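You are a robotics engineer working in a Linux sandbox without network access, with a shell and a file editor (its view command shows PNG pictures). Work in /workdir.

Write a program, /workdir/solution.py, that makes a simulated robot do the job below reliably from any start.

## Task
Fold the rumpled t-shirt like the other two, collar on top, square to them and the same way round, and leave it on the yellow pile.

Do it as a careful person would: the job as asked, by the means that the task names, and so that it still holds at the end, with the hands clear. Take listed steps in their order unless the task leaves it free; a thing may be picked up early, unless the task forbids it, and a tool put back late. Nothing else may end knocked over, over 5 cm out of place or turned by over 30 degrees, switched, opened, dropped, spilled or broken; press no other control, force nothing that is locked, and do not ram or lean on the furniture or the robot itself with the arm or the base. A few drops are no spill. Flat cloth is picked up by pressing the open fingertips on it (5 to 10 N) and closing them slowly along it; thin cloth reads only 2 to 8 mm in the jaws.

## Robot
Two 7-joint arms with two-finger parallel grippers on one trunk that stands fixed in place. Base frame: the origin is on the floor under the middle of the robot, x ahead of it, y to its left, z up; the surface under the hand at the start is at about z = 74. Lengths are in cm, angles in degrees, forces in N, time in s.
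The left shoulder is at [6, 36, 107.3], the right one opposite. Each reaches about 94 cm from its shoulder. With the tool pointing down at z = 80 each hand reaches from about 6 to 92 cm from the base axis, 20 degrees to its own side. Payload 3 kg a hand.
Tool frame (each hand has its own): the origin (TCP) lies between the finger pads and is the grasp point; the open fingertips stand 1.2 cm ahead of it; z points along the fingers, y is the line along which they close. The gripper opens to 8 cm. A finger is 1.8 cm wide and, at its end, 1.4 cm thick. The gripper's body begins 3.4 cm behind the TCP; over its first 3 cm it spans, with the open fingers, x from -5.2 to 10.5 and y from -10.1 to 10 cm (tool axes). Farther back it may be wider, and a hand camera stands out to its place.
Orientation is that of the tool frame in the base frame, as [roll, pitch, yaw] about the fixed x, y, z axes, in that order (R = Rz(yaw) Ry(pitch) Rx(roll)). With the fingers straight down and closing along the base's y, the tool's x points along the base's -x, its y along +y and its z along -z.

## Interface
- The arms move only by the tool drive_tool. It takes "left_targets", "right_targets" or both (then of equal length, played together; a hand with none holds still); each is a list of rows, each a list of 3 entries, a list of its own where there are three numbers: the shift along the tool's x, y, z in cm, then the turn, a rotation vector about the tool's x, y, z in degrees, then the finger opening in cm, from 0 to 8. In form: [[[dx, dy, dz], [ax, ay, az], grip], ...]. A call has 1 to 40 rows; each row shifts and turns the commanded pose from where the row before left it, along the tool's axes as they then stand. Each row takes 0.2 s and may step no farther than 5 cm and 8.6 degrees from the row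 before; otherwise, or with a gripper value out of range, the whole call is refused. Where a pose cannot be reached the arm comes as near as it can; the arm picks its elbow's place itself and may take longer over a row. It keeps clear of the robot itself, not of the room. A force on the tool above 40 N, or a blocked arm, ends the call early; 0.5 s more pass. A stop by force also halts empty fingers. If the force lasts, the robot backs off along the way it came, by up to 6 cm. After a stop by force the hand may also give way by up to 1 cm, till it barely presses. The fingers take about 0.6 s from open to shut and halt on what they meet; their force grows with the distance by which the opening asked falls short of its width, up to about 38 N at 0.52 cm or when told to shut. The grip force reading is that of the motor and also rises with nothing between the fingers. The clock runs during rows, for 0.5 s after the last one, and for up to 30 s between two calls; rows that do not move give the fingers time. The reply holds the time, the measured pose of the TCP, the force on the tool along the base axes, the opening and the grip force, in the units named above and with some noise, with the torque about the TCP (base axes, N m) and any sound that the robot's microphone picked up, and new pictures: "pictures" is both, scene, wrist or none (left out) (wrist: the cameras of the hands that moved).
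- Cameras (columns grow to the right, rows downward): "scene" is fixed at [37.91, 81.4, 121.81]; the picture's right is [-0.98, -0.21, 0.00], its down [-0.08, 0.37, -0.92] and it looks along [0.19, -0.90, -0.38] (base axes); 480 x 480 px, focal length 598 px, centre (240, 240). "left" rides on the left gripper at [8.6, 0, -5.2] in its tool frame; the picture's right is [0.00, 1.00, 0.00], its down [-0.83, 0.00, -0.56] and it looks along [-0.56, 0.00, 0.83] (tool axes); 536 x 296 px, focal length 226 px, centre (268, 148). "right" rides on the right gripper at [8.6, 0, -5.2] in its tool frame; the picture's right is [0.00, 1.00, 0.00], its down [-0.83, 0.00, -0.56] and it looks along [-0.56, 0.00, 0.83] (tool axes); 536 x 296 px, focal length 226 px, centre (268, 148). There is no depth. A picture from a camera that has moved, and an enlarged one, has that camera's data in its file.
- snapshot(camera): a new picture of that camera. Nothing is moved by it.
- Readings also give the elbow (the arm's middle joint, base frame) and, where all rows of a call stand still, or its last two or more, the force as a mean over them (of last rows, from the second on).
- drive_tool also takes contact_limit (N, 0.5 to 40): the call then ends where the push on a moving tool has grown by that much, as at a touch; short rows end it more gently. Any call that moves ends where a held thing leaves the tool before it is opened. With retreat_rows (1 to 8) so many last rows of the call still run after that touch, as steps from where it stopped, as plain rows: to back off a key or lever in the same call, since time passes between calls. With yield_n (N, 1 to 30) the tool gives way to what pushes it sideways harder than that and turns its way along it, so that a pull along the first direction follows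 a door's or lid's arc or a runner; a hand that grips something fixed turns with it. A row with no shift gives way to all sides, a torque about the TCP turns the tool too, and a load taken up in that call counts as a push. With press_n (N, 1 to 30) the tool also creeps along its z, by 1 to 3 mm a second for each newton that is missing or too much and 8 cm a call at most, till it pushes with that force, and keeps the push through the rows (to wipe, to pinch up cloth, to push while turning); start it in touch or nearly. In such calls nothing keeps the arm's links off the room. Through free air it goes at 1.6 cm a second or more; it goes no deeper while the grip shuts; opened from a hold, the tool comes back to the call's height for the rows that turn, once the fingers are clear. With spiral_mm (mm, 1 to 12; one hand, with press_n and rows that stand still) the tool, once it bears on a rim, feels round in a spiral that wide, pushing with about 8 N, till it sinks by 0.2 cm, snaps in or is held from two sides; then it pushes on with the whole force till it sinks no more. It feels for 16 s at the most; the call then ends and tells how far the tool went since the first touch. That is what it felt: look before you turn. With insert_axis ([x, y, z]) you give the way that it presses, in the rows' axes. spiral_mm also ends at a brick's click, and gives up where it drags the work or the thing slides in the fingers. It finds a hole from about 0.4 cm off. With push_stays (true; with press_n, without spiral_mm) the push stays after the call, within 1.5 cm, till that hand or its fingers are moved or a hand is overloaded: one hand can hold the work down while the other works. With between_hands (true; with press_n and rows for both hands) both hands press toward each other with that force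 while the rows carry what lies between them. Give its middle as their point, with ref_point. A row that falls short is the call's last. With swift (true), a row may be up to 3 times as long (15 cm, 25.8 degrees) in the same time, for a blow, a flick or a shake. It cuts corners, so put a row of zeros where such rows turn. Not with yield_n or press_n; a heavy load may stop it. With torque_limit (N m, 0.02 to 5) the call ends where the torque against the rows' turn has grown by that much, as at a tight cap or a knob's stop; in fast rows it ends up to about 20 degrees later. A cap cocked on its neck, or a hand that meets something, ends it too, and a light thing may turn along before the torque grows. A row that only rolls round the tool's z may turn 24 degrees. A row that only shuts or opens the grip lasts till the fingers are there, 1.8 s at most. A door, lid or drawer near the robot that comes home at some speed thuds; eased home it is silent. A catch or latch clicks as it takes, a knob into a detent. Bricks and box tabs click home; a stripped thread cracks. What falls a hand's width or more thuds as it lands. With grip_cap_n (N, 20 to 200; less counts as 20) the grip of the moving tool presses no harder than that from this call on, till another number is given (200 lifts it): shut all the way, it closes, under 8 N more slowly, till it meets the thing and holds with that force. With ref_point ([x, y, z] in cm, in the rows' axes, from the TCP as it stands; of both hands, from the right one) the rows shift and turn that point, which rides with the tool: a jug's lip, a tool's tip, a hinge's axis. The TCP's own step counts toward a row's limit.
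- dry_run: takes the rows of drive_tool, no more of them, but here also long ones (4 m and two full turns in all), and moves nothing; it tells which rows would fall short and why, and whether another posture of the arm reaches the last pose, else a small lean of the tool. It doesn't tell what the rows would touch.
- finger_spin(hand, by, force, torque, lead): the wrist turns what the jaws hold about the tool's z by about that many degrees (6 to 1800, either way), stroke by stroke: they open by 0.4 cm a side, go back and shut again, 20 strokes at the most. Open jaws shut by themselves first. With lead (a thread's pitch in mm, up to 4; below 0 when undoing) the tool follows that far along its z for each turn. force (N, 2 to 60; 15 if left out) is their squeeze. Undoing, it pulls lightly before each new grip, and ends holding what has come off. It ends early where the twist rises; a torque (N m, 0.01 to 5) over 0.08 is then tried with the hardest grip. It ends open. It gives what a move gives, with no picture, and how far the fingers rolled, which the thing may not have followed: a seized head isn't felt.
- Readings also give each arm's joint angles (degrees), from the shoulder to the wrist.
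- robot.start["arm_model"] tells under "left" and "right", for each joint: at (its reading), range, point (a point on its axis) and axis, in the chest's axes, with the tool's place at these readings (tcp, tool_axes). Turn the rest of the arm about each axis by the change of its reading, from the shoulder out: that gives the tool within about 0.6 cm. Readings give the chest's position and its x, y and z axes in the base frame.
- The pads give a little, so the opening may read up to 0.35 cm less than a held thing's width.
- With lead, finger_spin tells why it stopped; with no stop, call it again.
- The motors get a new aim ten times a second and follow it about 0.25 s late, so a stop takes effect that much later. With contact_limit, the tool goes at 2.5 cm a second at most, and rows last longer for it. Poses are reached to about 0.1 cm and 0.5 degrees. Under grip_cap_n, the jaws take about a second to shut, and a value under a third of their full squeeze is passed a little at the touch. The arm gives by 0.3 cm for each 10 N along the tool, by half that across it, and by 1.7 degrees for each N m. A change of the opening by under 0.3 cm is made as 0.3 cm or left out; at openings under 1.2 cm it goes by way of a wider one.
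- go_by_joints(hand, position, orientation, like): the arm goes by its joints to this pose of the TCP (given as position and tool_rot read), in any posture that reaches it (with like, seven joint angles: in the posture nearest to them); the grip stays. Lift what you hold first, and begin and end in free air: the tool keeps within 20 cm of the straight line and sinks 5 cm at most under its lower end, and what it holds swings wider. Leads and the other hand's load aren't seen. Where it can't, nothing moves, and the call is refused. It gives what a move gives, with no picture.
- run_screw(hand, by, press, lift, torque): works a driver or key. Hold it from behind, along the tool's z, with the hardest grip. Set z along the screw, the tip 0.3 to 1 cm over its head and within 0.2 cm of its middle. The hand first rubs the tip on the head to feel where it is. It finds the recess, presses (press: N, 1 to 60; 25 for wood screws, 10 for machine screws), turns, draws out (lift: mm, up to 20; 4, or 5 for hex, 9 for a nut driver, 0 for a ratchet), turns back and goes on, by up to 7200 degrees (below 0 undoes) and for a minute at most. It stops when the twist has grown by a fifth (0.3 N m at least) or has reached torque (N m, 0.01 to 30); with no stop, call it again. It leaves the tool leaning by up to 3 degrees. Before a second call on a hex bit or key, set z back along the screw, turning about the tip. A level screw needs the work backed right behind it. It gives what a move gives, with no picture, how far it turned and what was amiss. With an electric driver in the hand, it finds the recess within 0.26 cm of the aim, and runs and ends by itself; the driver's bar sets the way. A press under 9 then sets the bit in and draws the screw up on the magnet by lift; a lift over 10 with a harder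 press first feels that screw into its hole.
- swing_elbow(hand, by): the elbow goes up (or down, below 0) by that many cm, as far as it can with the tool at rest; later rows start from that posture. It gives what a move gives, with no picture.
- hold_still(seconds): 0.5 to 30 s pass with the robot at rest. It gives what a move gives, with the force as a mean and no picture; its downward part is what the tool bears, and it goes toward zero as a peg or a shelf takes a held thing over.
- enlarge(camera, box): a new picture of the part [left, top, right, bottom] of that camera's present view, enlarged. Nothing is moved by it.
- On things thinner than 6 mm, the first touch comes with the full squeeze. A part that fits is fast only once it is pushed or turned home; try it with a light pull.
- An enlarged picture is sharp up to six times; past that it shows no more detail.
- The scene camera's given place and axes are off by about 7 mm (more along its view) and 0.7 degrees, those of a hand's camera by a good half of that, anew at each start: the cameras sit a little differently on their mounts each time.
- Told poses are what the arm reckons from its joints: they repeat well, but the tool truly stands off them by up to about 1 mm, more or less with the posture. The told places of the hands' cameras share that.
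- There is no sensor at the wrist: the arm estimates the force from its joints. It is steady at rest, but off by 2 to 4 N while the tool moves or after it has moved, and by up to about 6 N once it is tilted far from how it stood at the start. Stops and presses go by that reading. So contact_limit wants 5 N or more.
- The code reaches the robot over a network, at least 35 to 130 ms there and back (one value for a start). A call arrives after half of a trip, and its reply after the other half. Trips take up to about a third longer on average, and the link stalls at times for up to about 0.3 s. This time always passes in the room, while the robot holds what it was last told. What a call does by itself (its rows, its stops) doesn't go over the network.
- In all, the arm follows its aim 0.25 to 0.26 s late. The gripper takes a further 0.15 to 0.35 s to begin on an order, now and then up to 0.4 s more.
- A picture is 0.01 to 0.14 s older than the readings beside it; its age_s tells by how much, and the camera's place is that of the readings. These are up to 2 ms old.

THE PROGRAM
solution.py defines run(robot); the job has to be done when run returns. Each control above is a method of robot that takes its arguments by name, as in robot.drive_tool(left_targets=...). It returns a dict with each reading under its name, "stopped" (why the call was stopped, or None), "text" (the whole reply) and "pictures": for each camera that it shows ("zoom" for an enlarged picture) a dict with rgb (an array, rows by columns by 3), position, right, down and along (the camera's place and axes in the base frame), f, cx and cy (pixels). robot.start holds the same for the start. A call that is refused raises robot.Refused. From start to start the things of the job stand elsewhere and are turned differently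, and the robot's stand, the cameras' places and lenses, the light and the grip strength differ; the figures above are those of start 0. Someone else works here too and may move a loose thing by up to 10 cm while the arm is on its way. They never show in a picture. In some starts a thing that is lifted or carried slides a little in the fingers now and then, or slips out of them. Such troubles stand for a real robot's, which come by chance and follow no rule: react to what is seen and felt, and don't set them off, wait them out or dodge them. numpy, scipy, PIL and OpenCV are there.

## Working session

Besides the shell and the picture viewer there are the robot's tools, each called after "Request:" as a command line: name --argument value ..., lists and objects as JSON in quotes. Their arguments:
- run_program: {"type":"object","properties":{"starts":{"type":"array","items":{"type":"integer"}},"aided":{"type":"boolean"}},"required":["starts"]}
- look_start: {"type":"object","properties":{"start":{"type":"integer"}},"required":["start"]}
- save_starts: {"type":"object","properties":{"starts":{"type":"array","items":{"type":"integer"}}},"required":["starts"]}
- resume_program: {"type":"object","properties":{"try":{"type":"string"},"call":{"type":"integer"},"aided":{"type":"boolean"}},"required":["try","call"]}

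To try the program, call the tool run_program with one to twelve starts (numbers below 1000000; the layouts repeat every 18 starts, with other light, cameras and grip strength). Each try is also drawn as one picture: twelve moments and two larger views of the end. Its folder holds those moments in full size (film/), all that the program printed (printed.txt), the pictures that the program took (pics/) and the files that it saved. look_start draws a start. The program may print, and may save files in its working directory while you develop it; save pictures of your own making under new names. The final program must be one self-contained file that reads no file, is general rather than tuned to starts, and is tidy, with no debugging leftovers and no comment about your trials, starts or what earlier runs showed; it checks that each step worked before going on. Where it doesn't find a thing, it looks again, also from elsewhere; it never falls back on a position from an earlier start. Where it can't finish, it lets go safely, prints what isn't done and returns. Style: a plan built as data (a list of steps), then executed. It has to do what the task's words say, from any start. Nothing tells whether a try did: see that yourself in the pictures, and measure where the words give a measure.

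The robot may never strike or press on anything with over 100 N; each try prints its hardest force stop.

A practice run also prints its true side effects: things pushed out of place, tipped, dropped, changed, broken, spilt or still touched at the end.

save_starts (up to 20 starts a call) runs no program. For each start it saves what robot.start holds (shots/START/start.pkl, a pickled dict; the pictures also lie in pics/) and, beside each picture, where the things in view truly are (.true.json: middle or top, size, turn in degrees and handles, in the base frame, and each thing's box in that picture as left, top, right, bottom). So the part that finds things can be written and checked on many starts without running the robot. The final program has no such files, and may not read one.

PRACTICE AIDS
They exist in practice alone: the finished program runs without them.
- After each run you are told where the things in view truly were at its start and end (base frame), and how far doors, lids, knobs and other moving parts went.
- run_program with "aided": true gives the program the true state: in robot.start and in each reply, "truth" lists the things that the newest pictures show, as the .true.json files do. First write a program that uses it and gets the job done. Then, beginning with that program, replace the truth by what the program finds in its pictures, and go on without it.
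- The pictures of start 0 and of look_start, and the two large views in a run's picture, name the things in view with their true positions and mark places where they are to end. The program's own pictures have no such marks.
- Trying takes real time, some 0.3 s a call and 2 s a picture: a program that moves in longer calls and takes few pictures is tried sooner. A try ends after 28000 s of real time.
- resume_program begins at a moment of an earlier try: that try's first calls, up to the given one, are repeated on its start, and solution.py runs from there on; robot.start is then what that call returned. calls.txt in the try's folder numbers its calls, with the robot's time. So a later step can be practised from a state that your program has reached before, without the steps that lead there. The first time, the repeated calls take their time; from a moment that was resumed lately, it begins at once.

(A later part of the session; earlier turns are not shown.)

```bash
cd /workdir && cat src/a_motion.py
```

```text
"""Fold a rumpled t-shirt and lay it on the pile of folded ones.  Lengths in cm, angles in degrees."""
import itertools

import cv2
import numpy as np
from scipy import ndimage, optimize
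from scipy.spatial.transform import Rotation

HANDS = ("left", "right")
SIDE = {"left": 1, "right": -1}
OTHER = {"left": "right", "right": "left"}
TABLE = 74.0        # height of the table top
FINGERTIP = 1.22    # from the grasp point to the ends of the fingers
OPEN = 8.0
HELD = 0.08         # jaws that read more than this have cloth between them
ARM_LENGTH = 71.0   # shoulder to wrist, with the elbow still a little bent
ARM_FOLDED = 26.0   # the same with the elbow nearly shut


class Setback(Exception):
    """A step did not work out and is to be tried again."""


class Undone(Setback):
    """The shirt does not lie as a step needs it, so earlier steps are to be repeated."""


# ---------------------------------------------------------------- geometry

def vec(*values):
    return np.hstack(values).astype(float)


def norm(v):
    return float(np.linalg.norm(v))


def unit(v):
    return np.asarray(v, float) / max(norm(v), 1e-9)


def heading(angle):
    return vec(np.cos(np.radians(angle)), np.sin(np.radians(angle)))


def bearing(v):
    return float(np.degrees(np.arctan2(v[1], v[0])))


def across(v):
    return vec(-v[1], v[0])


def wrap(angle):
    return (angle + 180) % 360 - 180


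class Frame:
    """Plane coordinates: along a direction, and to the left of it."""

    def __init__(self, origin, angle):
        self.origin, self.angle = vec(origin), angle
        self.axes = np.array([heading(angle), heading(angle + 90)])

    def world(self, points):
        return self.origin + np.asarray(points, float) @ self.axes

    def local(self, points):
        return (np.asarray(points, float) - self.origin) @ self.axes.T


def about_z(angle):
    return Rotation.from_euler("z", angle, degrees=True)


def tool(yaw=0.0, tilt=0.0, roll=0.0):
    """Fingers down, camera looking toward yaw; tilt swings the fingers that way, roll to the left of it."""
    return Rotation.from_euler("ZYX", [yaw, -tilt, roll], degrees=True) * Rotation.from_euler("y", 180, degrees=True)


def shoulder(hand):
    return vec(6, 36 * SIDE[hand], 107.3)


def stretch(hand, position, rotation):
    """Distance from the shoulder to the wrist at a pose of the tool."""
    axis = rotation.apply([0, 0, 1])
    arm = position - 20.7 * axis - shoulder(hand)
    along = arm @ axis
    return float(np.hypot(along, norm(arm - along * axis) - 8.8))


def yaw_of(hand, position, rotation):
    """The yaw of a pose, counted the way round that the wrist can turn."""
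    middle = easy_yaw(hand, position)
    return middle + wrap(bearing(rotation.apply([0, 1, 0])) - 90 - middle)


def easy_yaw(hand, position):
    """The yaw at which the wrist is in the middle of its range."""
    return bearing(position[:2] - shoulder(hand)[:2]) - 45 * SIDE[hand]


def reaching(hand, position, rotation):
    """The rotation, leant away from the shoulder or toward it as far as it takes to reach the position."""
    axis = vec(-across(unit(position[:2] - shoulder(hand)[:2])), 0)
    for lean in np.arange(0, 62, 2) * np.sign(stretch(hand, position, rotation) - ARM_FOLDED):
        leant = Rotation.from_rotvec(axis * lean, degrees=True) * rotation
        if ARM_FOLDED <= stretch(hand, position, leant) <= ARM_LENGTH:
            break
    return leant


def fingers_at(point, height, rotation):
    """The pose that has the ends of the fingers at that height over a point of the table."""
    return vec(point, TABLE + height) - rotation.apply([0, 0, FINGERTIP]), rotation


def carrying(hand, point, yaw, height, lean=(0, 0)):
    """A pose for moving held cloth; the fingers lean so many degrees along x and y, and more if the reach needs it."""
    rotation = Rotation.from_rotvec(-vec(across(lean), 0), degrees=True) * tool(yaw)
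    return fingers_at(point, height, reaching(hand, vec(point, TABLE + max(height, 6) + FINGERTIP), rotation))


def pinching(hand, point, yaw, least=0):
    """The rotation for a pinch, which keeps the ends of both fingers level, and by how much it falls short."""
    away = heading(yaw) @ (point - shoulder(hand)[:2]) > 0
    for tilt in range(least, 25, 3) if away else range(least, -34, -3):
        rotation = tool(yaw, tilt)
        short = stretch(hand, *fingers_at(point, 0, rotation)) - ARM_LENGTH
        if short < 0:
            break
    return rotation, short if abs(wrap(yaw - easy_yaw(hand, point))) < 155 else 99.0


# ---------------------------------------------------------------- arms

class Arms:
    """Moves the hands through way points (position, rotation, opening); None keeps a value."""

    def __init__(self, robot):
        self.robot = robot
        self.state = dict(robot.start)
        self.opening = {h: 0.0 if self.width(h) < 1.5 else min(OPEN, round(self.width(h), 1)) for h in HANDS}

    def position(self, hand):
        return vec(self.state[hand + "_position"])

    def rotation(self, hand):
        return Rotation.from_euler("xyz", self.state[hand + "_tool_rot"], degrees=True)

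    def width(self, hand):
        return self.state[hand + "_grip_width"]

    def holds(self, hand):
        return HELD < self.width(hand) < 3.0

    def call(self, control, **arguments):
        try:
            reply = getattr(self.robot, control)(**arguments)
        except self.robot.Refused as refusal:
            raise Setback(f"{control} was refused: {refusal}")
        self.state.update(reply)
        return reply

    def move(self, speed=24.0, spin=42.0, options=None, **paths):
        """Plays paths of equally many way points together; returns why the move stopped, if it did."""
        paths = {h: p if isinstance(p, list) else [p] for h, p in paths.items()}
        now = {h: (self.position(h), self.rotation(h), self.opening[h]) for h in paths}
        rows = {h: [] for h in paths}
        for points in zip(*paths.values()):
            goal = {}
            for h, point in zip(paths, points):
                point = tuple(point) + (None,) * (3 - len(point))
                goal[h] = tuple(old if new is None else new for old, new in zip(now[h], point))
            swing = {h: yaw_of(h, *goal[h][:2]) - yaw_of(h, *now[h][:2]) for h in paths}
            rest = {h: (now[h][1].inv() * about_z(-swing[h]) * goal[h][1]).as_rotvec(degrees=True) for h in paths}
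            seconds = max(max(norm(goal[h][0] - now[h][0]) / speed, (abs(swing[h]) + norm(rest[h])) / spin) for h in paths)
            count = max(1, int(np.ceil(seconds / 0.2 - 1e-6)))
            for h in paths:
                frames = [about_z(swing[h] * t) * now[h][1] * Rotation.from_rotvec(rest[h] * t, degrees=True)
                          for t in np.linspace(0, 1, count + 1)]
                for frame, following in zip(frames, frames[1:]):
                    shift = frame.inv().apply(goal[h][0] - now[h][0]) / count
                    turn = (frame.inv() * following).as_rotvec(degrees=True)
                    rows[h].append([shift.tolist(), turn.tolist(), float(goal[h][2])])
            now = goal
        options = dict(options or {})
        if speed > 24.9 or spin > 42.9:
            options["swift"] = True
        for h in paths:
            self.opening[h] = now[h][2]
        for first in range(0, len(next(iter(rows.values()))), 40):
            reply = self.call("drive_tool", **{h + "_targets": rows[h][first:first + 40] for h in rows}, **options)
            if reply["stopped"]:
                return reply["stopped"]
        if "press_n" not in options and any(norm(self.position(h) - now[h][0]) > 2.0 for h in paths):
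            return "out of reach"
        return None

    def go(self, **arguments):
        """A move that has to arrive."""
        stopped = self.move(**arguments)
        if stopped:
            raise Setback("a move did not arrive: " + stopped)

    def travel(self, **paths):
        """A quick move through free air; arms that get in each other's way take turns."""
        stopped = self.move(speed=50.0, spin=100.0, **paths)
        waiting = list(paths) * 2 if stopped and "force" not in stopped else []
        while waiting and stopped:
            hand = waiting.pop(0)
            goal = paths[hand][-1] if isinstance(paths[hand], list) else paths[hand]
            if not self.move(speed=24.0, spin=42.0, **{hand: goal}):
                paths.pop(hand)
                waiting = [h for h in waiting if h != hand]
                stopped = stopped if paths else None
        if stopped:
            raise Setback("a move did not arrive: " + stopped)

    def swivel(self, hand):
        """How far the elbow has wandered sideways; an arm that stretches from there may run into a joint's end."""
        _, lift, twist = np.radians(self.state[hand + "_joint angles"][:3])
        return abs(32 * np.sin(lift) * np.sin(twist))

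    def raise_elbows(self):
        for hand in HANDS:
            if self.swivel(hand) > 5:
                self.call("swing_elbow", hand=hand, by=15)

    def unwind(self):
        """Brings empty hands' arms back to an easy posture."""
        for hand in HANDS:
            if self.swivel(hand) > 3 or abs(self.state[hand + "_joint angles"][2]) > 30:
                like = [SIDE[hand] * bearing((self.position(hand) - shoulder(hand)) * (1, -1, 1)), 0, 0, 110, 0, 80, 20]
                self.call("go_by_joints", hand=hand, position=list(self.state[hand + "_position"]),
                          orientation=list(self.state[hand + "_tool_rot"]), like=like)

    def look(self, hand):
        return View(self.call("snapshot", camera=hand)["pictures"][hand])
```

```bash
cd /workdir && cat src/c_job.py
```

```text
# ---------------------------------------------------------------- the job

FOLD = 9.3        # from the shirt's middle line to a side fold
PILE_TOP = 4.2    # height of the pile
SPLAY = 9         # hands that work close together lean apart by this angle
CORNER = 2.0      # the folded shirt is held this far from its sides


class Job:
    def __init__(self, robot):
        self.arms = Arms(robot)
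        self.sight = None

    # ---- looking

    def table_view(self, view, height, cell=0.2, around=None, radius=16):
        """A picture as a map of the table: grid, colours, cloth, and the cells of the table top that are in view."""
        low, high = vec(self.near - 3, self.right + 1), vec(self.near + 68, self.left + 3)
        if around is not None:
            low, high = np.maximum(low, around - radius), np.minimum(high, around + radius)
        grid = Grid(low, high, cell)
        rgb, seen = view.rectify(grid, TABLE + height)
        seen &= (grid.xy[..., 0] > self.near + 0.5) & (grid.xy[..., 1] < self.left - 0.5)
        return grid, rgb, cloth_mask(rgb, seen), seen

    def shirt_in(self, view, height=0.5, **where):
        """The cloth in a picture that is not the pile."""
        grid, rgb, cloth, seen = self.table_view(view, height, **where)
        pile = self.pile.world(corners(self.pile_size + 2.5))
        shade = [view.origin[:2] + (pile - view.origin[:2]) * (view.origin[2] - TABLE - height) / (view.origin[2] - TABLE - z)
                 for z in (0, PILE_TOP)]
        seen &= ~grid.fill(cv2.convexHull(np.float32(np.vstack(shade)))[:, 0])
        blobs = grid.blobs(cloth & seen)
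        if not blobs:
            raise Undone("the shirt is not in view")
        return Sight(grid, rgb, blobs[0], seen)

    def survey(self):
        """Finds the edges of the table, the pile and the shirt."""
        arms = self.arms
        arms.travel(**{h: (vec(42, 25 * SIDE[h], TABLE + 50), tool(0, -18), OPEN) for h in HANDS})
        views = [arms.look(h) for h in HANDS]
        self.near, self.right, self.left = table_edges(views)
        maps = [self.table_view(view, 3.0, 0.3) for view in views]
        grid = maps[0][0]
        use_left = maps[0][3] & ((grid.xy[..., 1] > 0) | ~maps[1][3])
        blobs = grid.blobs(np.where(use_left, maps[0][2], maps[1][2]), 80)[:2]
        if len(blobs) < 2:
            raise Setback("the pile and the shirt were not both seen")
        boxes = [rectangle(grid.xy[blob]) for blob in blobs]
        fills = [blob.sum() * grid.cell ** 2 / np.prod(size) for blob, (_, size) in zip(blobs, boxes)]
        self.pile, self.pile_size = boxes[int(np.argmax(fills))]
        self.middle = grid.xy[blobs[int(np.argmin(fills))]].mean(0)
        edge = self.pile.world(corners(self.pile_size))[:, 1]
        self.free = (edge.max(), self.left) if self.middle[1] > self.pile.origin[1] else (self.right, edge.min())
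        self.bench = min((Frame((x, y), 180) for x in np.arange(self.near + 33, self.near + 48) for y in np.arange(*self.free)),
                         key=self.awkwardness)
        log("survey", self.near, self.right, self.left, self.pile.origin, self.pile.angle, self.pile_size, self.middle, self.free, "bench", self.bench.origin)  #D

    def awkwardness(self, frame):
        """How badly a place of the flat shirt suits the table, the pile and the reach of the arms."""
        rim = frame.world(densely(PATTERN, 4))
        faults = [0.6 * (self.near + 2 - rim[:, 0].min()), rim[:, 1].max() + 2 - self.left, self.right + 2 - rim[:, 1].min(),
                  4 - (np.abs(self.pile.local(rim)) - self.pile_size / 2).max(1).min()]
        faults += [norm(frame.world((u, v * SIDE[h])) - shoulder(h)[:2]) - reach for h in HANDS for u, v, reach in ((2.5, -7, 79), (31, 23, 81))]
        return np.sum(np.maximum(faults, 0) ** 2) + 0.1 * norm(frame.origin - vec(74, 0))

    def spot(self, margin):
        """The y nearest to the robot's middle that has this much free table on both sides."""
        low, high = self.free[0] + margin, self.free[1] - margin
        return float(np.clip(0, low, high)) if low < high else (low + high) / 2

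    def aside(self, hand):
        """A way point out of the other hand's way."""
        return vec(61, self.spot(20) + 40 * SIDE[hand], TABLE + 21), tool(), OPEN

    def look_down(self, hand, point, height):
        """Draws the hands apart and up, and takes a picture from over a point of the table."""
        arms = self.arms
        place = vec(min(point[0] - 8, self.near + 18, 52), point[1], TABLE + height)
        paths = {hand: [(place, reaching(hand, place, tool(0, -16)), OPEN)], OTHER[hand]: [self.aside(OTHER[hand])]}
        for h in HANDS:
            x, y, z = arms.position(h)
            clear = vec(min(x - 3, self.near + 32), y + 10 * SIDE[h], max(z, TABLE + 22))
            paths[h].insert(0, (clear, reaching(h, clear, arms.rotation(h)), OPEN))
        arms.travel(**paths)
        arms.unwind()
        return arms.look(hand)

    def overview(self, thickness=0.5, height=47):
        """Looks at the shirt with the hand on whose side it lies."""
        sight = self.shirt_in(self.look_down("left" if self.middle[1] > -5 else "right", self.middle, height), thickness)
        self.middle = sight.points.mean(0)
        log("SHOW #%d" % _N[0], self.arms.state["clock"]); save(self, "job%03d" % _N[0])  #D
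        return sight

    # ---- holding

    def hover(self, grips, opening, height):
        """Brings the open fingers down to a height over {hand: (point, yaw)}."""
        paths = {}
        close = len(grips) == 2 and norm(grips["left"][0] - grips["right"][0]) < 20
        for hand, (point, yaw) in grips.items():
            rotation, short = pinching(hand, point, yaw, SPLAY * close)
            if short > 0.8:
                raise Undone("the shirt lies out of reach")
            paths[hand] = [(*fingers_at(point, height + above, rotation), opening) for above in (13, 5, 0)]
        self.arms.travel(**paths)

    def pinch(self, grips, height=1.5):
        """Pinches the cloth at {hand: (point, yaw)}."""
        self.hover(grips, JAWS, height)
        self.close_on_cloth({h: vec(0, 0) for h in grips}, JAWS, height)
        self.tighten(*grips)

    def aim(self, hand, point, way, yaw):
        """A grip on an edge, twisted as far as the reach needs it."""
        twist = min((0, 10, -10, 20, -20, 30, -30), key=lambda twist: max(0, pinching(hand, point + way, yaw + twist)[1]))
        return point, heading(bearing(way) + twist), yaw + twist

    def pinch_edges(self, grips, bite, opening=4.0, height=1.5, corner=False, floor=0.0, dip=False):
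        """Pinches up that much cloth at {hand: (point of an edge, way into the cloth, yaw)}; returns where it is held."""
        arms = self.arms
        inset = bite - opening / 2
        self.hover({h: (point + inset * way, yaw) for h, (point, way, yaw) in grips.items()}, opening, floor + height + 1)
        edges = {}
        for hand, (point, way, yaw) in grips.items():
            view = arms.look(hand)
            log("PEEK #%d" % _N[0], hand)  #D
            if corner:
                inward = heading(yaw)
                point = edge_near(view, point + 3 * way - CORNER * inward, inward) - 3 * way + CORNER * inward
            edges[hand] = edge_near(view, point, way)
        log("edge shift", [edges[h] - grips[h][0] for h in grips])  #D
        arms.go(**{h: fingers_at(edges[h] + inset * grips[h][1], floor + height, arms.rotation(h)) for h in grips})
        self.close_on_cloth({h: grips[h][1] for h in grips}, opening, height, floor, dip)
        return {h: edges[h] + bite * grips[h][1] for h in grips}

    def close_on_cloth(self, ways, opening, height, floor=0.0, dip=False):
        """Presses the open fingers on the cloth and shuts them slowly; the one that a hand's way points to stays put."""
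        arms = self.arms
        for hand in ways:
            below = arms.position(hand) - vec(0, 0, height + 1.0)
            if not arms.move(speed=2.5, options={"contact_limit": 5}, **{hand: (below,)}):
                raise Setback("the fingers met nothing")
        note(self, "touch")  #D
        widths = np.r_[opening, np.linspace(opening, 1.2, 5)[1:], 0, 0, 0]
        paths = {}
        for hand, way in ways.items():
            position, rotation = arms.position(hand), arms.rotation(hand)
            ends = position + rotation.apply([[0.9, 0, FINGERTIP], [-0.9, 0, FINGERTIP]])
            clear = ends[:, 2].min() - TABLE - floor - 0.14
            slope = np.clip((clear - 0.25) / (opening + 1.4), 0, 0.15) * dip
            rotation = Rotation.from_rotvec(-vec(across(way), 0) * slope) * rotation
            press = position + vec(-way * slope * FINGERTIP, -min(0.2, clear) - slope * opening / 2)
            follow = press + np.outer(opening - np.r_[opening, widths[:-1]], vec(way, slope)) / 2
            sway = rotation.apply([0.06, 0, 0])
            paths[hand] = [(follow[i] + sway * (-1) ** i, rotation, width) for i, width in enumerate(widths)]
            paths[hand].append((follow[-1] + vec(0, 0, 1.5),))
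        arms.go(spin=25.0, **paths)
        self.check_hold(*ways)

    def tighten(self, *hands):
        """Shuts again the fingers that came to rest with little force."""
        loose = [h for h in hands if self.arms.state[h + "_finger_force"] < 10]
        if loose:
            self.arms.go(**{h: [(None, None, self.arms.width(h) + 0.01), (None, None, 0.0)] for h in loose})
            self.check_hold(*hands)

    def check_hold(self, *hands):
        note(self, "hold")  #D
        for hand in hands:
            if not self.arms.holds(hand):
                raise Setback(f"the {hand} hand does not hold the shirt")

    def let_go(self, *hands, opening=4.0, sweep=(0, 0)):
        """Opens the fingers, wipes the pleat that they held over to one side and lifts them."""
        arms = self.arms
        arms.go(**{h: (None, None, opening) for h in hands})
        places = {h: [arms.position(h) + vec(sweep, rise) for rise in (0, 4.5, 9)] for h in hands}
        arms.move(**{h: [(place, reaching(h, place, arms.rotation(h))) for place in places[h]] for h in hands})

    def put_down(self):
        """Leaves whatever the hands hold on the table and lifts them off it."""
        arms = self.arms
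        for hand in HANDS:
            if arms.holds(hand) and arms.position(hand)[2] > TABLE + 12:
                self.middle = vec(self.near + 24, self.spot(20))
                point = self.middle + vec(0, 10 * SIDE[hand])
                arms.move(**{hand: [(vec(point, min(arms.position(hand)[2], TABLE + 30)),), (vec(point, TABLE + 10),)]})
        for hand in HANDS:
            arms.move(**{hand: (arms.position(hand) + vec(0, 0, 0.5),)})
        arms.move(**{h: (None, None, 5.0) for h in HANDS})
        for hand in HANDS:
            if arms.position(hand)[2] < TABLE + 15:
                arms.move(**{hand: (arms.position(hand) + vec(-2, 0, 10),)})

    # ---- spreading the shirt

    def spread(self):
        """Hangs the shirt from two opposite ends and draws it on to the table."""
        holder = self.pick_up()
        self.take_lowest_point(holder)
        self.arms.go(**{holder: (None, None, OPEN)})
        self.arms.travel(**{holder: (self.arms.position(holder) + vec(0, 8 * SIDE[holder], 10),)})
        self.lay_out(self.take_lowest_point(OTHER[holder]) - 3.3)

    def pick_up(self):
        """Pinches the shirt well inside its outline; returns the hand that did."""
        hand = "left" if self.middle[1] > -12 else "right"
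        sight = self.shirt_in(self.look_down(hand, self.middle, 34), 2.0)
        log("SHOW #%d" % _N[0], "pick")  #D
        self.middle = sight.points.mean(0)
        inner = sight.grid.xy[sight.depths > min(3.5, sight.depths.max() - 0.3)]
        point = inner[np.argmin(np.linalg.norm(inner - shoulder(hand)[:2], axis=1))]
        self.pinch({hand: (point, bearing(point - shoulder(hand)[:2]))}, height=4.0)
        return hand

    def take_lowest_point(self, holder):
        """Hangs the shirt from one hand, lays its lowest part out and pinches the end of that; returns its length."""
        arms, picker, side = self.arms, OTHER[holder], SIDE[holder]
        spot = vec(max(self.near + 13, 46), self.spot(17))
        top = vec(max(self.near + 9, 46), spot[1] + 6 * side, TABLE + 53)
        facing = tool(-90 * side)
        watch = (vec(spot[0] - 4, spot[1] - 38 * side, TABLE + 24), tool(80 * side, 28), OPEN)
        rise = vec(arms.position(holder)[:2] * 0.6 + top[:2] * 0.4, TABLE + 24)
        arms.go(speed=40.0, spin=90.0, **{holder: [(rise,), (top, reaching(holder, top, facing))],
                                          picker: [(watch[0], None, OPEN), watch]})
        self.middle = spot
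        arms.call("hold_still", seconds=0.5)
        self.check_hold(holder)
        length = hanging_length(arms.look(picker), arms.position(holder))
        log("length", length)  #D
        touch = vec(spot, TABLE + length + 0.5)
        end = touch + vec(0, 29 * side, -min(24, length - 5))
        over = (vec(spot[0], spot[1] - 8 * side, TABLE + 20), tool(90 * side), OPEN)
        arms.go(spin=60.0, **{holder: [(touch, reaching(holder, touch, facing)), (end, facing)], picker: [(None,), over]})
        self.check_hold(holder)
        sight = self.shirt_in(arms.look(picker), around=spot + vec(0, 6 * side), radius=22)
        log("LOW #%d" % _N[0])  #D
        tip, inward = tip_of(sight.grid, sight.mask, vec(0, -side))
        self.pinch({picker: (tip + 2.7 * inward, 90 * side + np.clip(wrap(bearing(inward) - 90 * side), -35, 35))})
        return length

    def lay_out(self, span, drop=30):
        """Holds the shirt taut between the hands and draws it on to the table."""
        arms = self.arms
        middle = self.spot(span / 2 + 2)
        last = min(self.near + drop + 6, 78)

        def both(*stations):
            return {h: [carrying(h, vec(x, middle + SIDE[h] * gap / 2), -90 * SIDE[h], height) for x, height, gap in stations]
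                    for h in HANDS}

        x = np.mean([arms.position(h)[0] for h in HANDS])
        arms.go(spin=60.0, **both((min(x, self.near + 22), drop - 5, span - 8), (max(last - drop - 4, 40), drop + 4, span)))
        self.check_hold(*HANDS)
        arms.go(**both((max(last - drop - 4, 36), drop - 3, span), (last - 6, 4, span), (last, 1.5, span)))
        self.middle = vec(last - 14, middle)
        self.check_hold(*HANDS)
        self.let_go(*HANDS)

    # ---- laying the shirt flat

    def lay_flat(self):
        """Lays the shirt out anew from the best holds that it offers, till it lies face down with the hem ahead."""
        for _ in range(7):
            sight = self.overview()
            shape = find_shape(sight)
            face_up = is_face_up(sight, shape)
            log("shape", shape.match, "crease", wrap(shape.crease.angle), shape.crease.local((22, 0))[1], "angle", wrap(shape.frame.angle), "up", face_up)  #D
            if shape.match < 0.55:
                break
            if face_up is False and self.lies_ready(sight, shape):
                return
            if self.arms.state["clock"] > PAR["until"]: raise Undone("time")  #D
            by_hem, by_shoulders, by_side = (free_holds(sight, shape, pairs) for pairs in (BY_HEM, BY_SHOULDERS, BY_SIDE))
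            # The shirt ends face down if the left hand holds the wearer's right side; else it needs turning round.
            straight = [holds for holds in by_hem + by_shoulders if face_up in (None, holds.sideways[1] > 0)]
            diagonal = diagonal_holds(sight, shape)
            if straight or by_side:
                self.lay((straight + by_side)[0], turn=False)
            elif by_shoulders or by_hem:
                self.lay((by_shoulders + by_hem)[0], turn=True)
            elif diagonal and shape.match > 0.75:
                log("diagonal", diagonal)  #D
                self.pinch(diagonal)
                self.lay_out(47.0)
            else:
                break
        raise Undone("the shirt does not lie flat")

    def lies_ready(self, sight, shape):
        flat = fit_shape(sight, [vec(shape.frame.origin, shape.frame.angle)])
        self.shirt, self.sight = flat.frame, sight
        return (abs(wrap(flat.frame.angle - 180)) < 12 and norm(flat.frame.origin - self.bench.origin) < 6
                and is_flat(sight, flat))

    def laying_frame(self, holds, turn):
        """Where to lay the shirt: origin at its trailing end, x the way it is drawn.  If it is to lie crosswise,
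        one end comes in front of the robot, where either hand can take either corner."""
        x = max(self.near + 18, 48)
        if turn and sum(self.free) > 0:
            return Frame((x, max(self.free[0] + 6, -8)), 90)
        if turn:
            return Frame((x, min(self.free[1] - 6, 8)), -90)
        if holds.up[0] < 0:
            return Frame(self.bench.world((PATTERN[:, 0].max(), 0)), 0)
        if holds.up[0] > 0:
            return Frame((max(self.near + 3, 39), self.bench.origin[1]), 0)
        ends = np.sort(PATTERN[:, 0] * holds.sideways[0])[[0, -1]]
        y = np.clip(-6 * holds.sideways[0], self.free[0] + 4 - ends[0], self.free[1] - 4 - ends[1])
        return Frame((x - PATTERN[:, 1].max(), y), 0)

    def lay(self, holds, turn):
        """Hangs the shirt from two holds and draws it on to the table, ahead or, after a quarter turn, sideways."""
        arms, up, frame = self.arms, holds.up, self.laying_frame(holds, turn)
        log("lay", up, holds.points, holds.places, holds.yaws, "turn", holds.turn, "to", frame.origin, frame.angle)  #D
        beside = {h: holds.points[h] @ holds.sideways + 0.4 * SIDE[h] for h in HANDS}
        if up[0] < 0:
            self.pinch_edges({h: (holds.places[h] - HEM_HOLD[0] * holds.ways[h], holds.ways[h], holds.yaws[h]) for h in HANDS}, 2.8)
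            self.tighten(*HANDS)
        else:
            self.pinch({h: (holds.places[h], holds.yaws[h]) for h in HANDS})
        facing = turn * np.copysign(90, holds.turn)
        mirror = np.sign(heading(facing + 90) @ frame.axes[1])
        drops = {h: holds.points[h] @ up - (PATTERN @ up).min() - 1.6 for h in HANDS}

        def place(hand, along):
            return frame.world((along, mirror * beside[hand])), facing - 90 * SIDE[hand]

        first = -5 if turn else max(-5, 26 - frame.origin[0])
        self.swing({h: (*place(h, first), drops[h] + 4) for h in HANDS})
        arms.call("snapshot", camera="scene"); log("PEEK #%d" % _N[0], "hang")  #D
        arms.go(**{h: [carrying(h, *place(h, along), height)
                       for along, height in ((first + 2, drops[h] - 1), (drops[h] - 7, 5), (drops[h], 1.5))] for h in HANDS})
        self.middle = frame.world((np.ptp(PATTERN @ up) / 2, mirror * np.mean(list(beside.values()))))
        self.check_hold(*HANDS)
        self.let_go(*HANDS, sweep=frame.axes[0] * 2.5)

    def swing(self, goals, speed=32.0, splay=0):
        """Lifts the hands to {hand: (point, yaw, height)}, turning them round each other."""
        arms = self.arms
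        starts = {h: (arms.position(h)[:2], yaw_of(h, arms.position(h), arms.rotation(h)), arms.position(h)[2] - TABLE) for h in HANDS}
        ends = []
        for holds in (starts, goals):
            line = holds["left"][0] - holds["right"][0]
            ends.append(vec(holds["right"][0] + line / 2, wrap(bearing(line) - 90), norm(line)))
        paths = {h: [] for h in HANDS}
        for share, rise in ((0.08, 0.3), (0.3, 0.6), (0.55, 0.8), (0.8, 0.95), (1, 1)):
            x, y, turn, gap = ends[0] + (ends[1] - ends[0]) * share
            for h in HANDS:
                point = vec(x, y) + heading(turn + 90) * gap / 2 * SIDE[h]
                yaw = starts[h][1] + (goals[h][1] - starts[h][1]) * share
                paths[h].append(carrying(h, point, yaw, starts[h][2] + (goals[h][2] - starts[h][2]) * rise, heading(yaw) * splay))
        arms.go(speed=speed, spin=70.0, **paths)
        arms.raise_elbows()
        self.check_hold(*HANDS)

    # ---- folding

    def fold_over(self, held, line, height, raised=None):
        """Carries what the fingers hold at {hand: point} in an arc over a line, along the x of the line's frame."""
        arms, paths = self.arms, {h: [] for h in held}
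        for hand, point in held.items():
            behind, beside = line.local(point)
            yaw = yaw_of(hand, arms.position(hand), arms.rotation(hand))
            for angle in np.linspace(105 if hand == raised else 30, 180, 7):
                cos, sin = heading(angle)
                lean = line.axes[0] * (-32 - 14 * cos if hand == raised else 15 * min(0, cos))
                lean += heading(yaw) * SPLAY * (raised is None)
                paths[hand].append(carrying(hand, line.world((behind * cos - angle / 180, beside)), yaw, height - 0.85 * behind * sin, lean))
        arms.go(speed=16.0, **paths)
        self.check_hold(*held)
        self.let_go(*held, sweep=line.axes[0] * 3.0)

    def fold_side(self, sight, side, line, height):
        """Folds one side over a line.  The hand from across takes the sleeve and raises it out of the other arm's way,
        then that takes the hem corner."""
        arms = self.arms
        points = self.shirt.local(sight.points[sight.grid.sample(sight.clearance, sight.points) > 0.3]) * (1, side)
        hem = np.percentile(points[(points[:, 1] > 10) & (points[:, 0] < 8), 0], 1) + 1.8
        sleeve = points[(points[:, 0] > 24) & (self.shirt.world(points * (1, side))[:, 0] > self.near + 2.5)]
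        cuff = sleeve[np.argmax(sleeve[:, 1]), 0] - 0.3
        hem, cuff = (self.shirt.world((u, side * points[np.abs(points[:, 0] - u) < 0.3, 1].max())) for u in (hem, cuff))
        near, far = HANDS[::side]
        ahead, way = wrap(self.shirt.angle - 180), line.axes[0]
        log("fold side", side, hem, cuff)  #D
        wait = vec(62, cuff[1] + 28 * SIDE[far], TABLE + 18)
        arms.travel(**{far: (wait, tool(-100 * SIDE[far]), 4.0)})
        grip = self.aim(near, cuff, way, ahead)
        held = self.pinch_edges({near: grip}, 2.5)
        behind, beside = line.local(held[near])
        arms.go(speed=16.0, **{near: [carrying(near, line.world((behind * share, beside)), ahead, -behind * rise, -way * lean)
                                      for share, rise, lean in ((0.8, 0.35, 10), (0.05, 0.65, 32))]})
        held.update(self.pinch_edges({far: self.aim(far, hem, way, ahead - 180 * SIDE[far])}, 2.5))
        self.fold_over(held, line, height, raised=near)

    def fold_first_side(self):
        sight, self.sight = self.sight or self.overview(), None
        flat = fit_shape(sight, [vec(self.shirt.origin, self.shirt.angle)])
        if not is_flat(sight, flat):
            raise Undone("the shirt does not lie flat")
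        self.shirt = flat.frame
        self.first = 1 if self.shirt.local(self.pile.origin)[1] > 0 else -1
        self.fold_side(sight, self.first, Frame(self.shirt.world((0, self.first * FOLD)), self.shirt.angle - 90 * self.first), 1.4)

    def fold_second_side(self):
        sight, side = self.overview(), -self.first
        crease = (180 * (side < 0), -FOLD)
        shape = fit_shape(sight, [vec(self.shirt.origin, self.shirt.angle, *crease)])
        points = shape.frame.local(sight.points) * (1, -side)
        edge = np.array([points[np.abs(points[:, 0] - u) < 1, 1].max(initial=0) for u in range(3, 34, 3)])
        log("first fold", shape.match, edge, shape.frame.origin - self.shirt.origin, shape.frame.angle - self.shirt.angle)  #D
        if shape.match < 0.6 or np.abs(edge - FOLD).max() > 2.2:
            raise Undone("the first side is not folded straight")
        self.shirt = shape.frame
        offset = FOLD - np.clip(np.median(edge) - FOLD - 0.3, -1, 1) / 2
        self.fold_side(sight, side, Frame(self.shirt.world((0, side * offset)), self.shirt.angle - 90 * side), 1.7)

    def measure(self, thickness):
        """The frame of the folded shirt, with its origin in the middle of the far end, its length and its width."""
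        sight = self.overview(thickness, 40)
        frame, size = rectangle(sight.points)
        if abs(frame.axes[0][0]) < 0.7:
            frame, size = Frame(frame.origin, wrap(2 * (frame.angle + 90)) / 2), size[::-1]
        points = frame.local(sight.points)
        rows = [points[np.abs(points[:, 0] - u) < 0.5, 1] for u in np.arange(size[0] / 2 - 2, 4 - size[0] / 2, -1.5)]
        sides = np.array([(row.min(), row.max()) for row in rows])
        right, left = np.median(sides, 0)
        end = np.percentile(points[np.abs(points[:, 1]) < 8, 0], 99.7)
        log("measure", frame.angle, size, "width", left - right, "sides", (sides - (right, left)).min(0), (sides - (right, left)).max(0))  #D
        if abs(left - right - self.pile_size[1]) > 3 or np.abs(sides - (right, left)).max() > 3:
            raise Undone("the sides are not folded straight")
        return Frame(frame.world((end, (left + right) / 2)), frame.angle), size[0], left - right

    def far_corners(self, frame, width):
        return {h: self.aim(h, frame.world((0, SIDE[h] * (width / 2 - 0.3 - CORNER))), -frame.axes[0], frame.angle - 90 * SIDE[h])
                for h in HANDS}

    def fold_in_half(self):
        """Folds the hem over to the collar."""
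        frame, length, width = self.measure(0.6)
        if length < min(40, frame.origin[0] - self.near - 3):
            raise Undone("the shirt does not lie straight")
        grips = self.far_corners(frame, width)
        if PAR["hem_dip"]: held = self.pinch_edges(grips, 3.0, 4.2, 2.0, corner=True, dip=True)  #D
        else: held = self.pinch_edges(grips, 4.3, 3.4, 2.0, corner=True)  #D
        line = Frame(frame.world((self.pile_size[0] + 3.0 - 44.5, 0)), frame.angle + 180)
        self.fold_over(held, line, 2.8)
        self.middle = line.world((10, 0))

    def look_at_pile(self):
        """The frame and size of what lies where the pile is."""
        view = self.look_down("right", self.pile.origin, 32)
        grid, rgb, cloth, _ = self.table_view(view, PILE_TOP - 0.4, 0.15, self.pile.origin, 26)
        log("PILE #%d" % _N[0])  #D
        blobs = grid.blobs(cloth, 200)
        if not blobs:
            raise Setback("the pile is not in view")
        return grid.xy[blobs[0]]

    def lay_on_pile(self):
        """Lifts the shirt by its fold, which turns it over, and draws it on to the pile from the collar end."""
        arms = self.arms
        self.pile, self.pile_size = rectangle(self.look_at_pile())
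        pile, half = self.pile, self.pile_size[0] / 2
        log("pile", pile.origin, pile.angle, self.pile_size)  #D
        frame, length, width = self.measure(1.5)
        if length > self.pile_size[0] + 6:
            raise Undone("the shirt is not folded in half")
        held = self.pinch_edges(self.far_corners(frame, width), 3.3, 4.6, 3.0, corner=True, dip=PAR["crease_dip"])
        gap = norm(held["left"] - held["right"]) + 0.5
        drop = 2 * half - 1.0

        def both(frame, *stations):
            return {h: [carrying(h, frame.world((along, SIDE[h] * gap / 2)), frame.angle - 90 * SIDE[h], height, -SIDE[h] * SPLAY * frame.axes[1])
                        for along, height in stations] for h in HANDS}

        arms.go(**both(Frame((held["left"] + held["right"]) / 2, frame.angle), (-2, 10), (-4, drop + 6)))
        hang = Frame(pile.world((half + 1.5, 0)), pile.angle)
        over = hang.world((0, gap / 2)) - shoulder("left")[:2]
        hang.origin -= unit(over) * max(0, norm(over) - 92)
        self.swing({h: (hang.world((0, SIDE[h] * gap / 2)), pile.angle - 90 * SIDE[h], PILE_TOP + drop + 2) for h in HANDS}, 24.0, SPLAY)
        arms.call("snapshot", camera="scene"); log("PEEK #%d" % _N[0], "hang")  #D
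        down, along = both(hang, (-2, PILE_TOP + drop - 2)), both(pile, (5 - half, PILE_TOP + 6), (1.0 - half, PILE_TOP + 2.3))
        arms.go(speed=15.0, **{h: down[h] + along[h] for h in HANDS})
        self.middle = pile.origin
        self.check_hold(*HANDS)
        self.let_go(*HANDS, opening=4.6, sweep=-2.5 * pile.axes[0])

    def inspect(self):
        points = self.pile.local(self.look_at_pile())
        log("SHOW #%d" % _N[0], "end", points.min(0), points.max(0), self.pile_size / 2)  #D
        self.arms.call("snapshot", camera="scene"); log("PEEK #%d" % _N[0], "end")  #D


# (what is to be done, how, the step to go back to if the shirt does not lie as this one needs it)
PLAN = [
    ("find the shirt and the pile", Job.survey, Job.survey),
    ("spread the shirt", Job.spread, Job.spread),
    ("lay it flat, face down", Job.lay_flat, Job.spread),
    ("fold one side in", Job.fold_first_side, Job.lay_flat),
    ("fold the other side in", Job.fold_second_side, Job.lay_flat),
    ("fold it in half", Job.fold_in_half, Job.lay_flat),
    ("lay it on the pile", Job.lay_on_pile, Job.spread),
    ("check how it lies", Job.inspect, Job.spread),
]
SETBACKS = 14


def carry_out(job, index=0):
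    actions = [action for _, action, _ in PLAN]
    setbacks = 0
    while index < len(PLAN):
        name, action, earlier = PLAN[index]
        log("STEP", name, "#%d" % _N[0], job.arms.state["clock"])  #D
        if job.arms.state["clock"] > PAR["until"] and index < 3: return print("time")  #D
        try:
            action(job)
            index += 1
        except Setback as setback:
            log("SETBACK", "#%d" % _N[0], repr(setback))  #D
            job.put_down()
            setbacks += 1
            if setbacks > SETBACKS:
                print(f"Not done: {', '.join(step[0] for step in PLAN[index:])} ({setback}).")
                return
            if isinstance(setback, Undone):
                index = actions.index(earlier)
```

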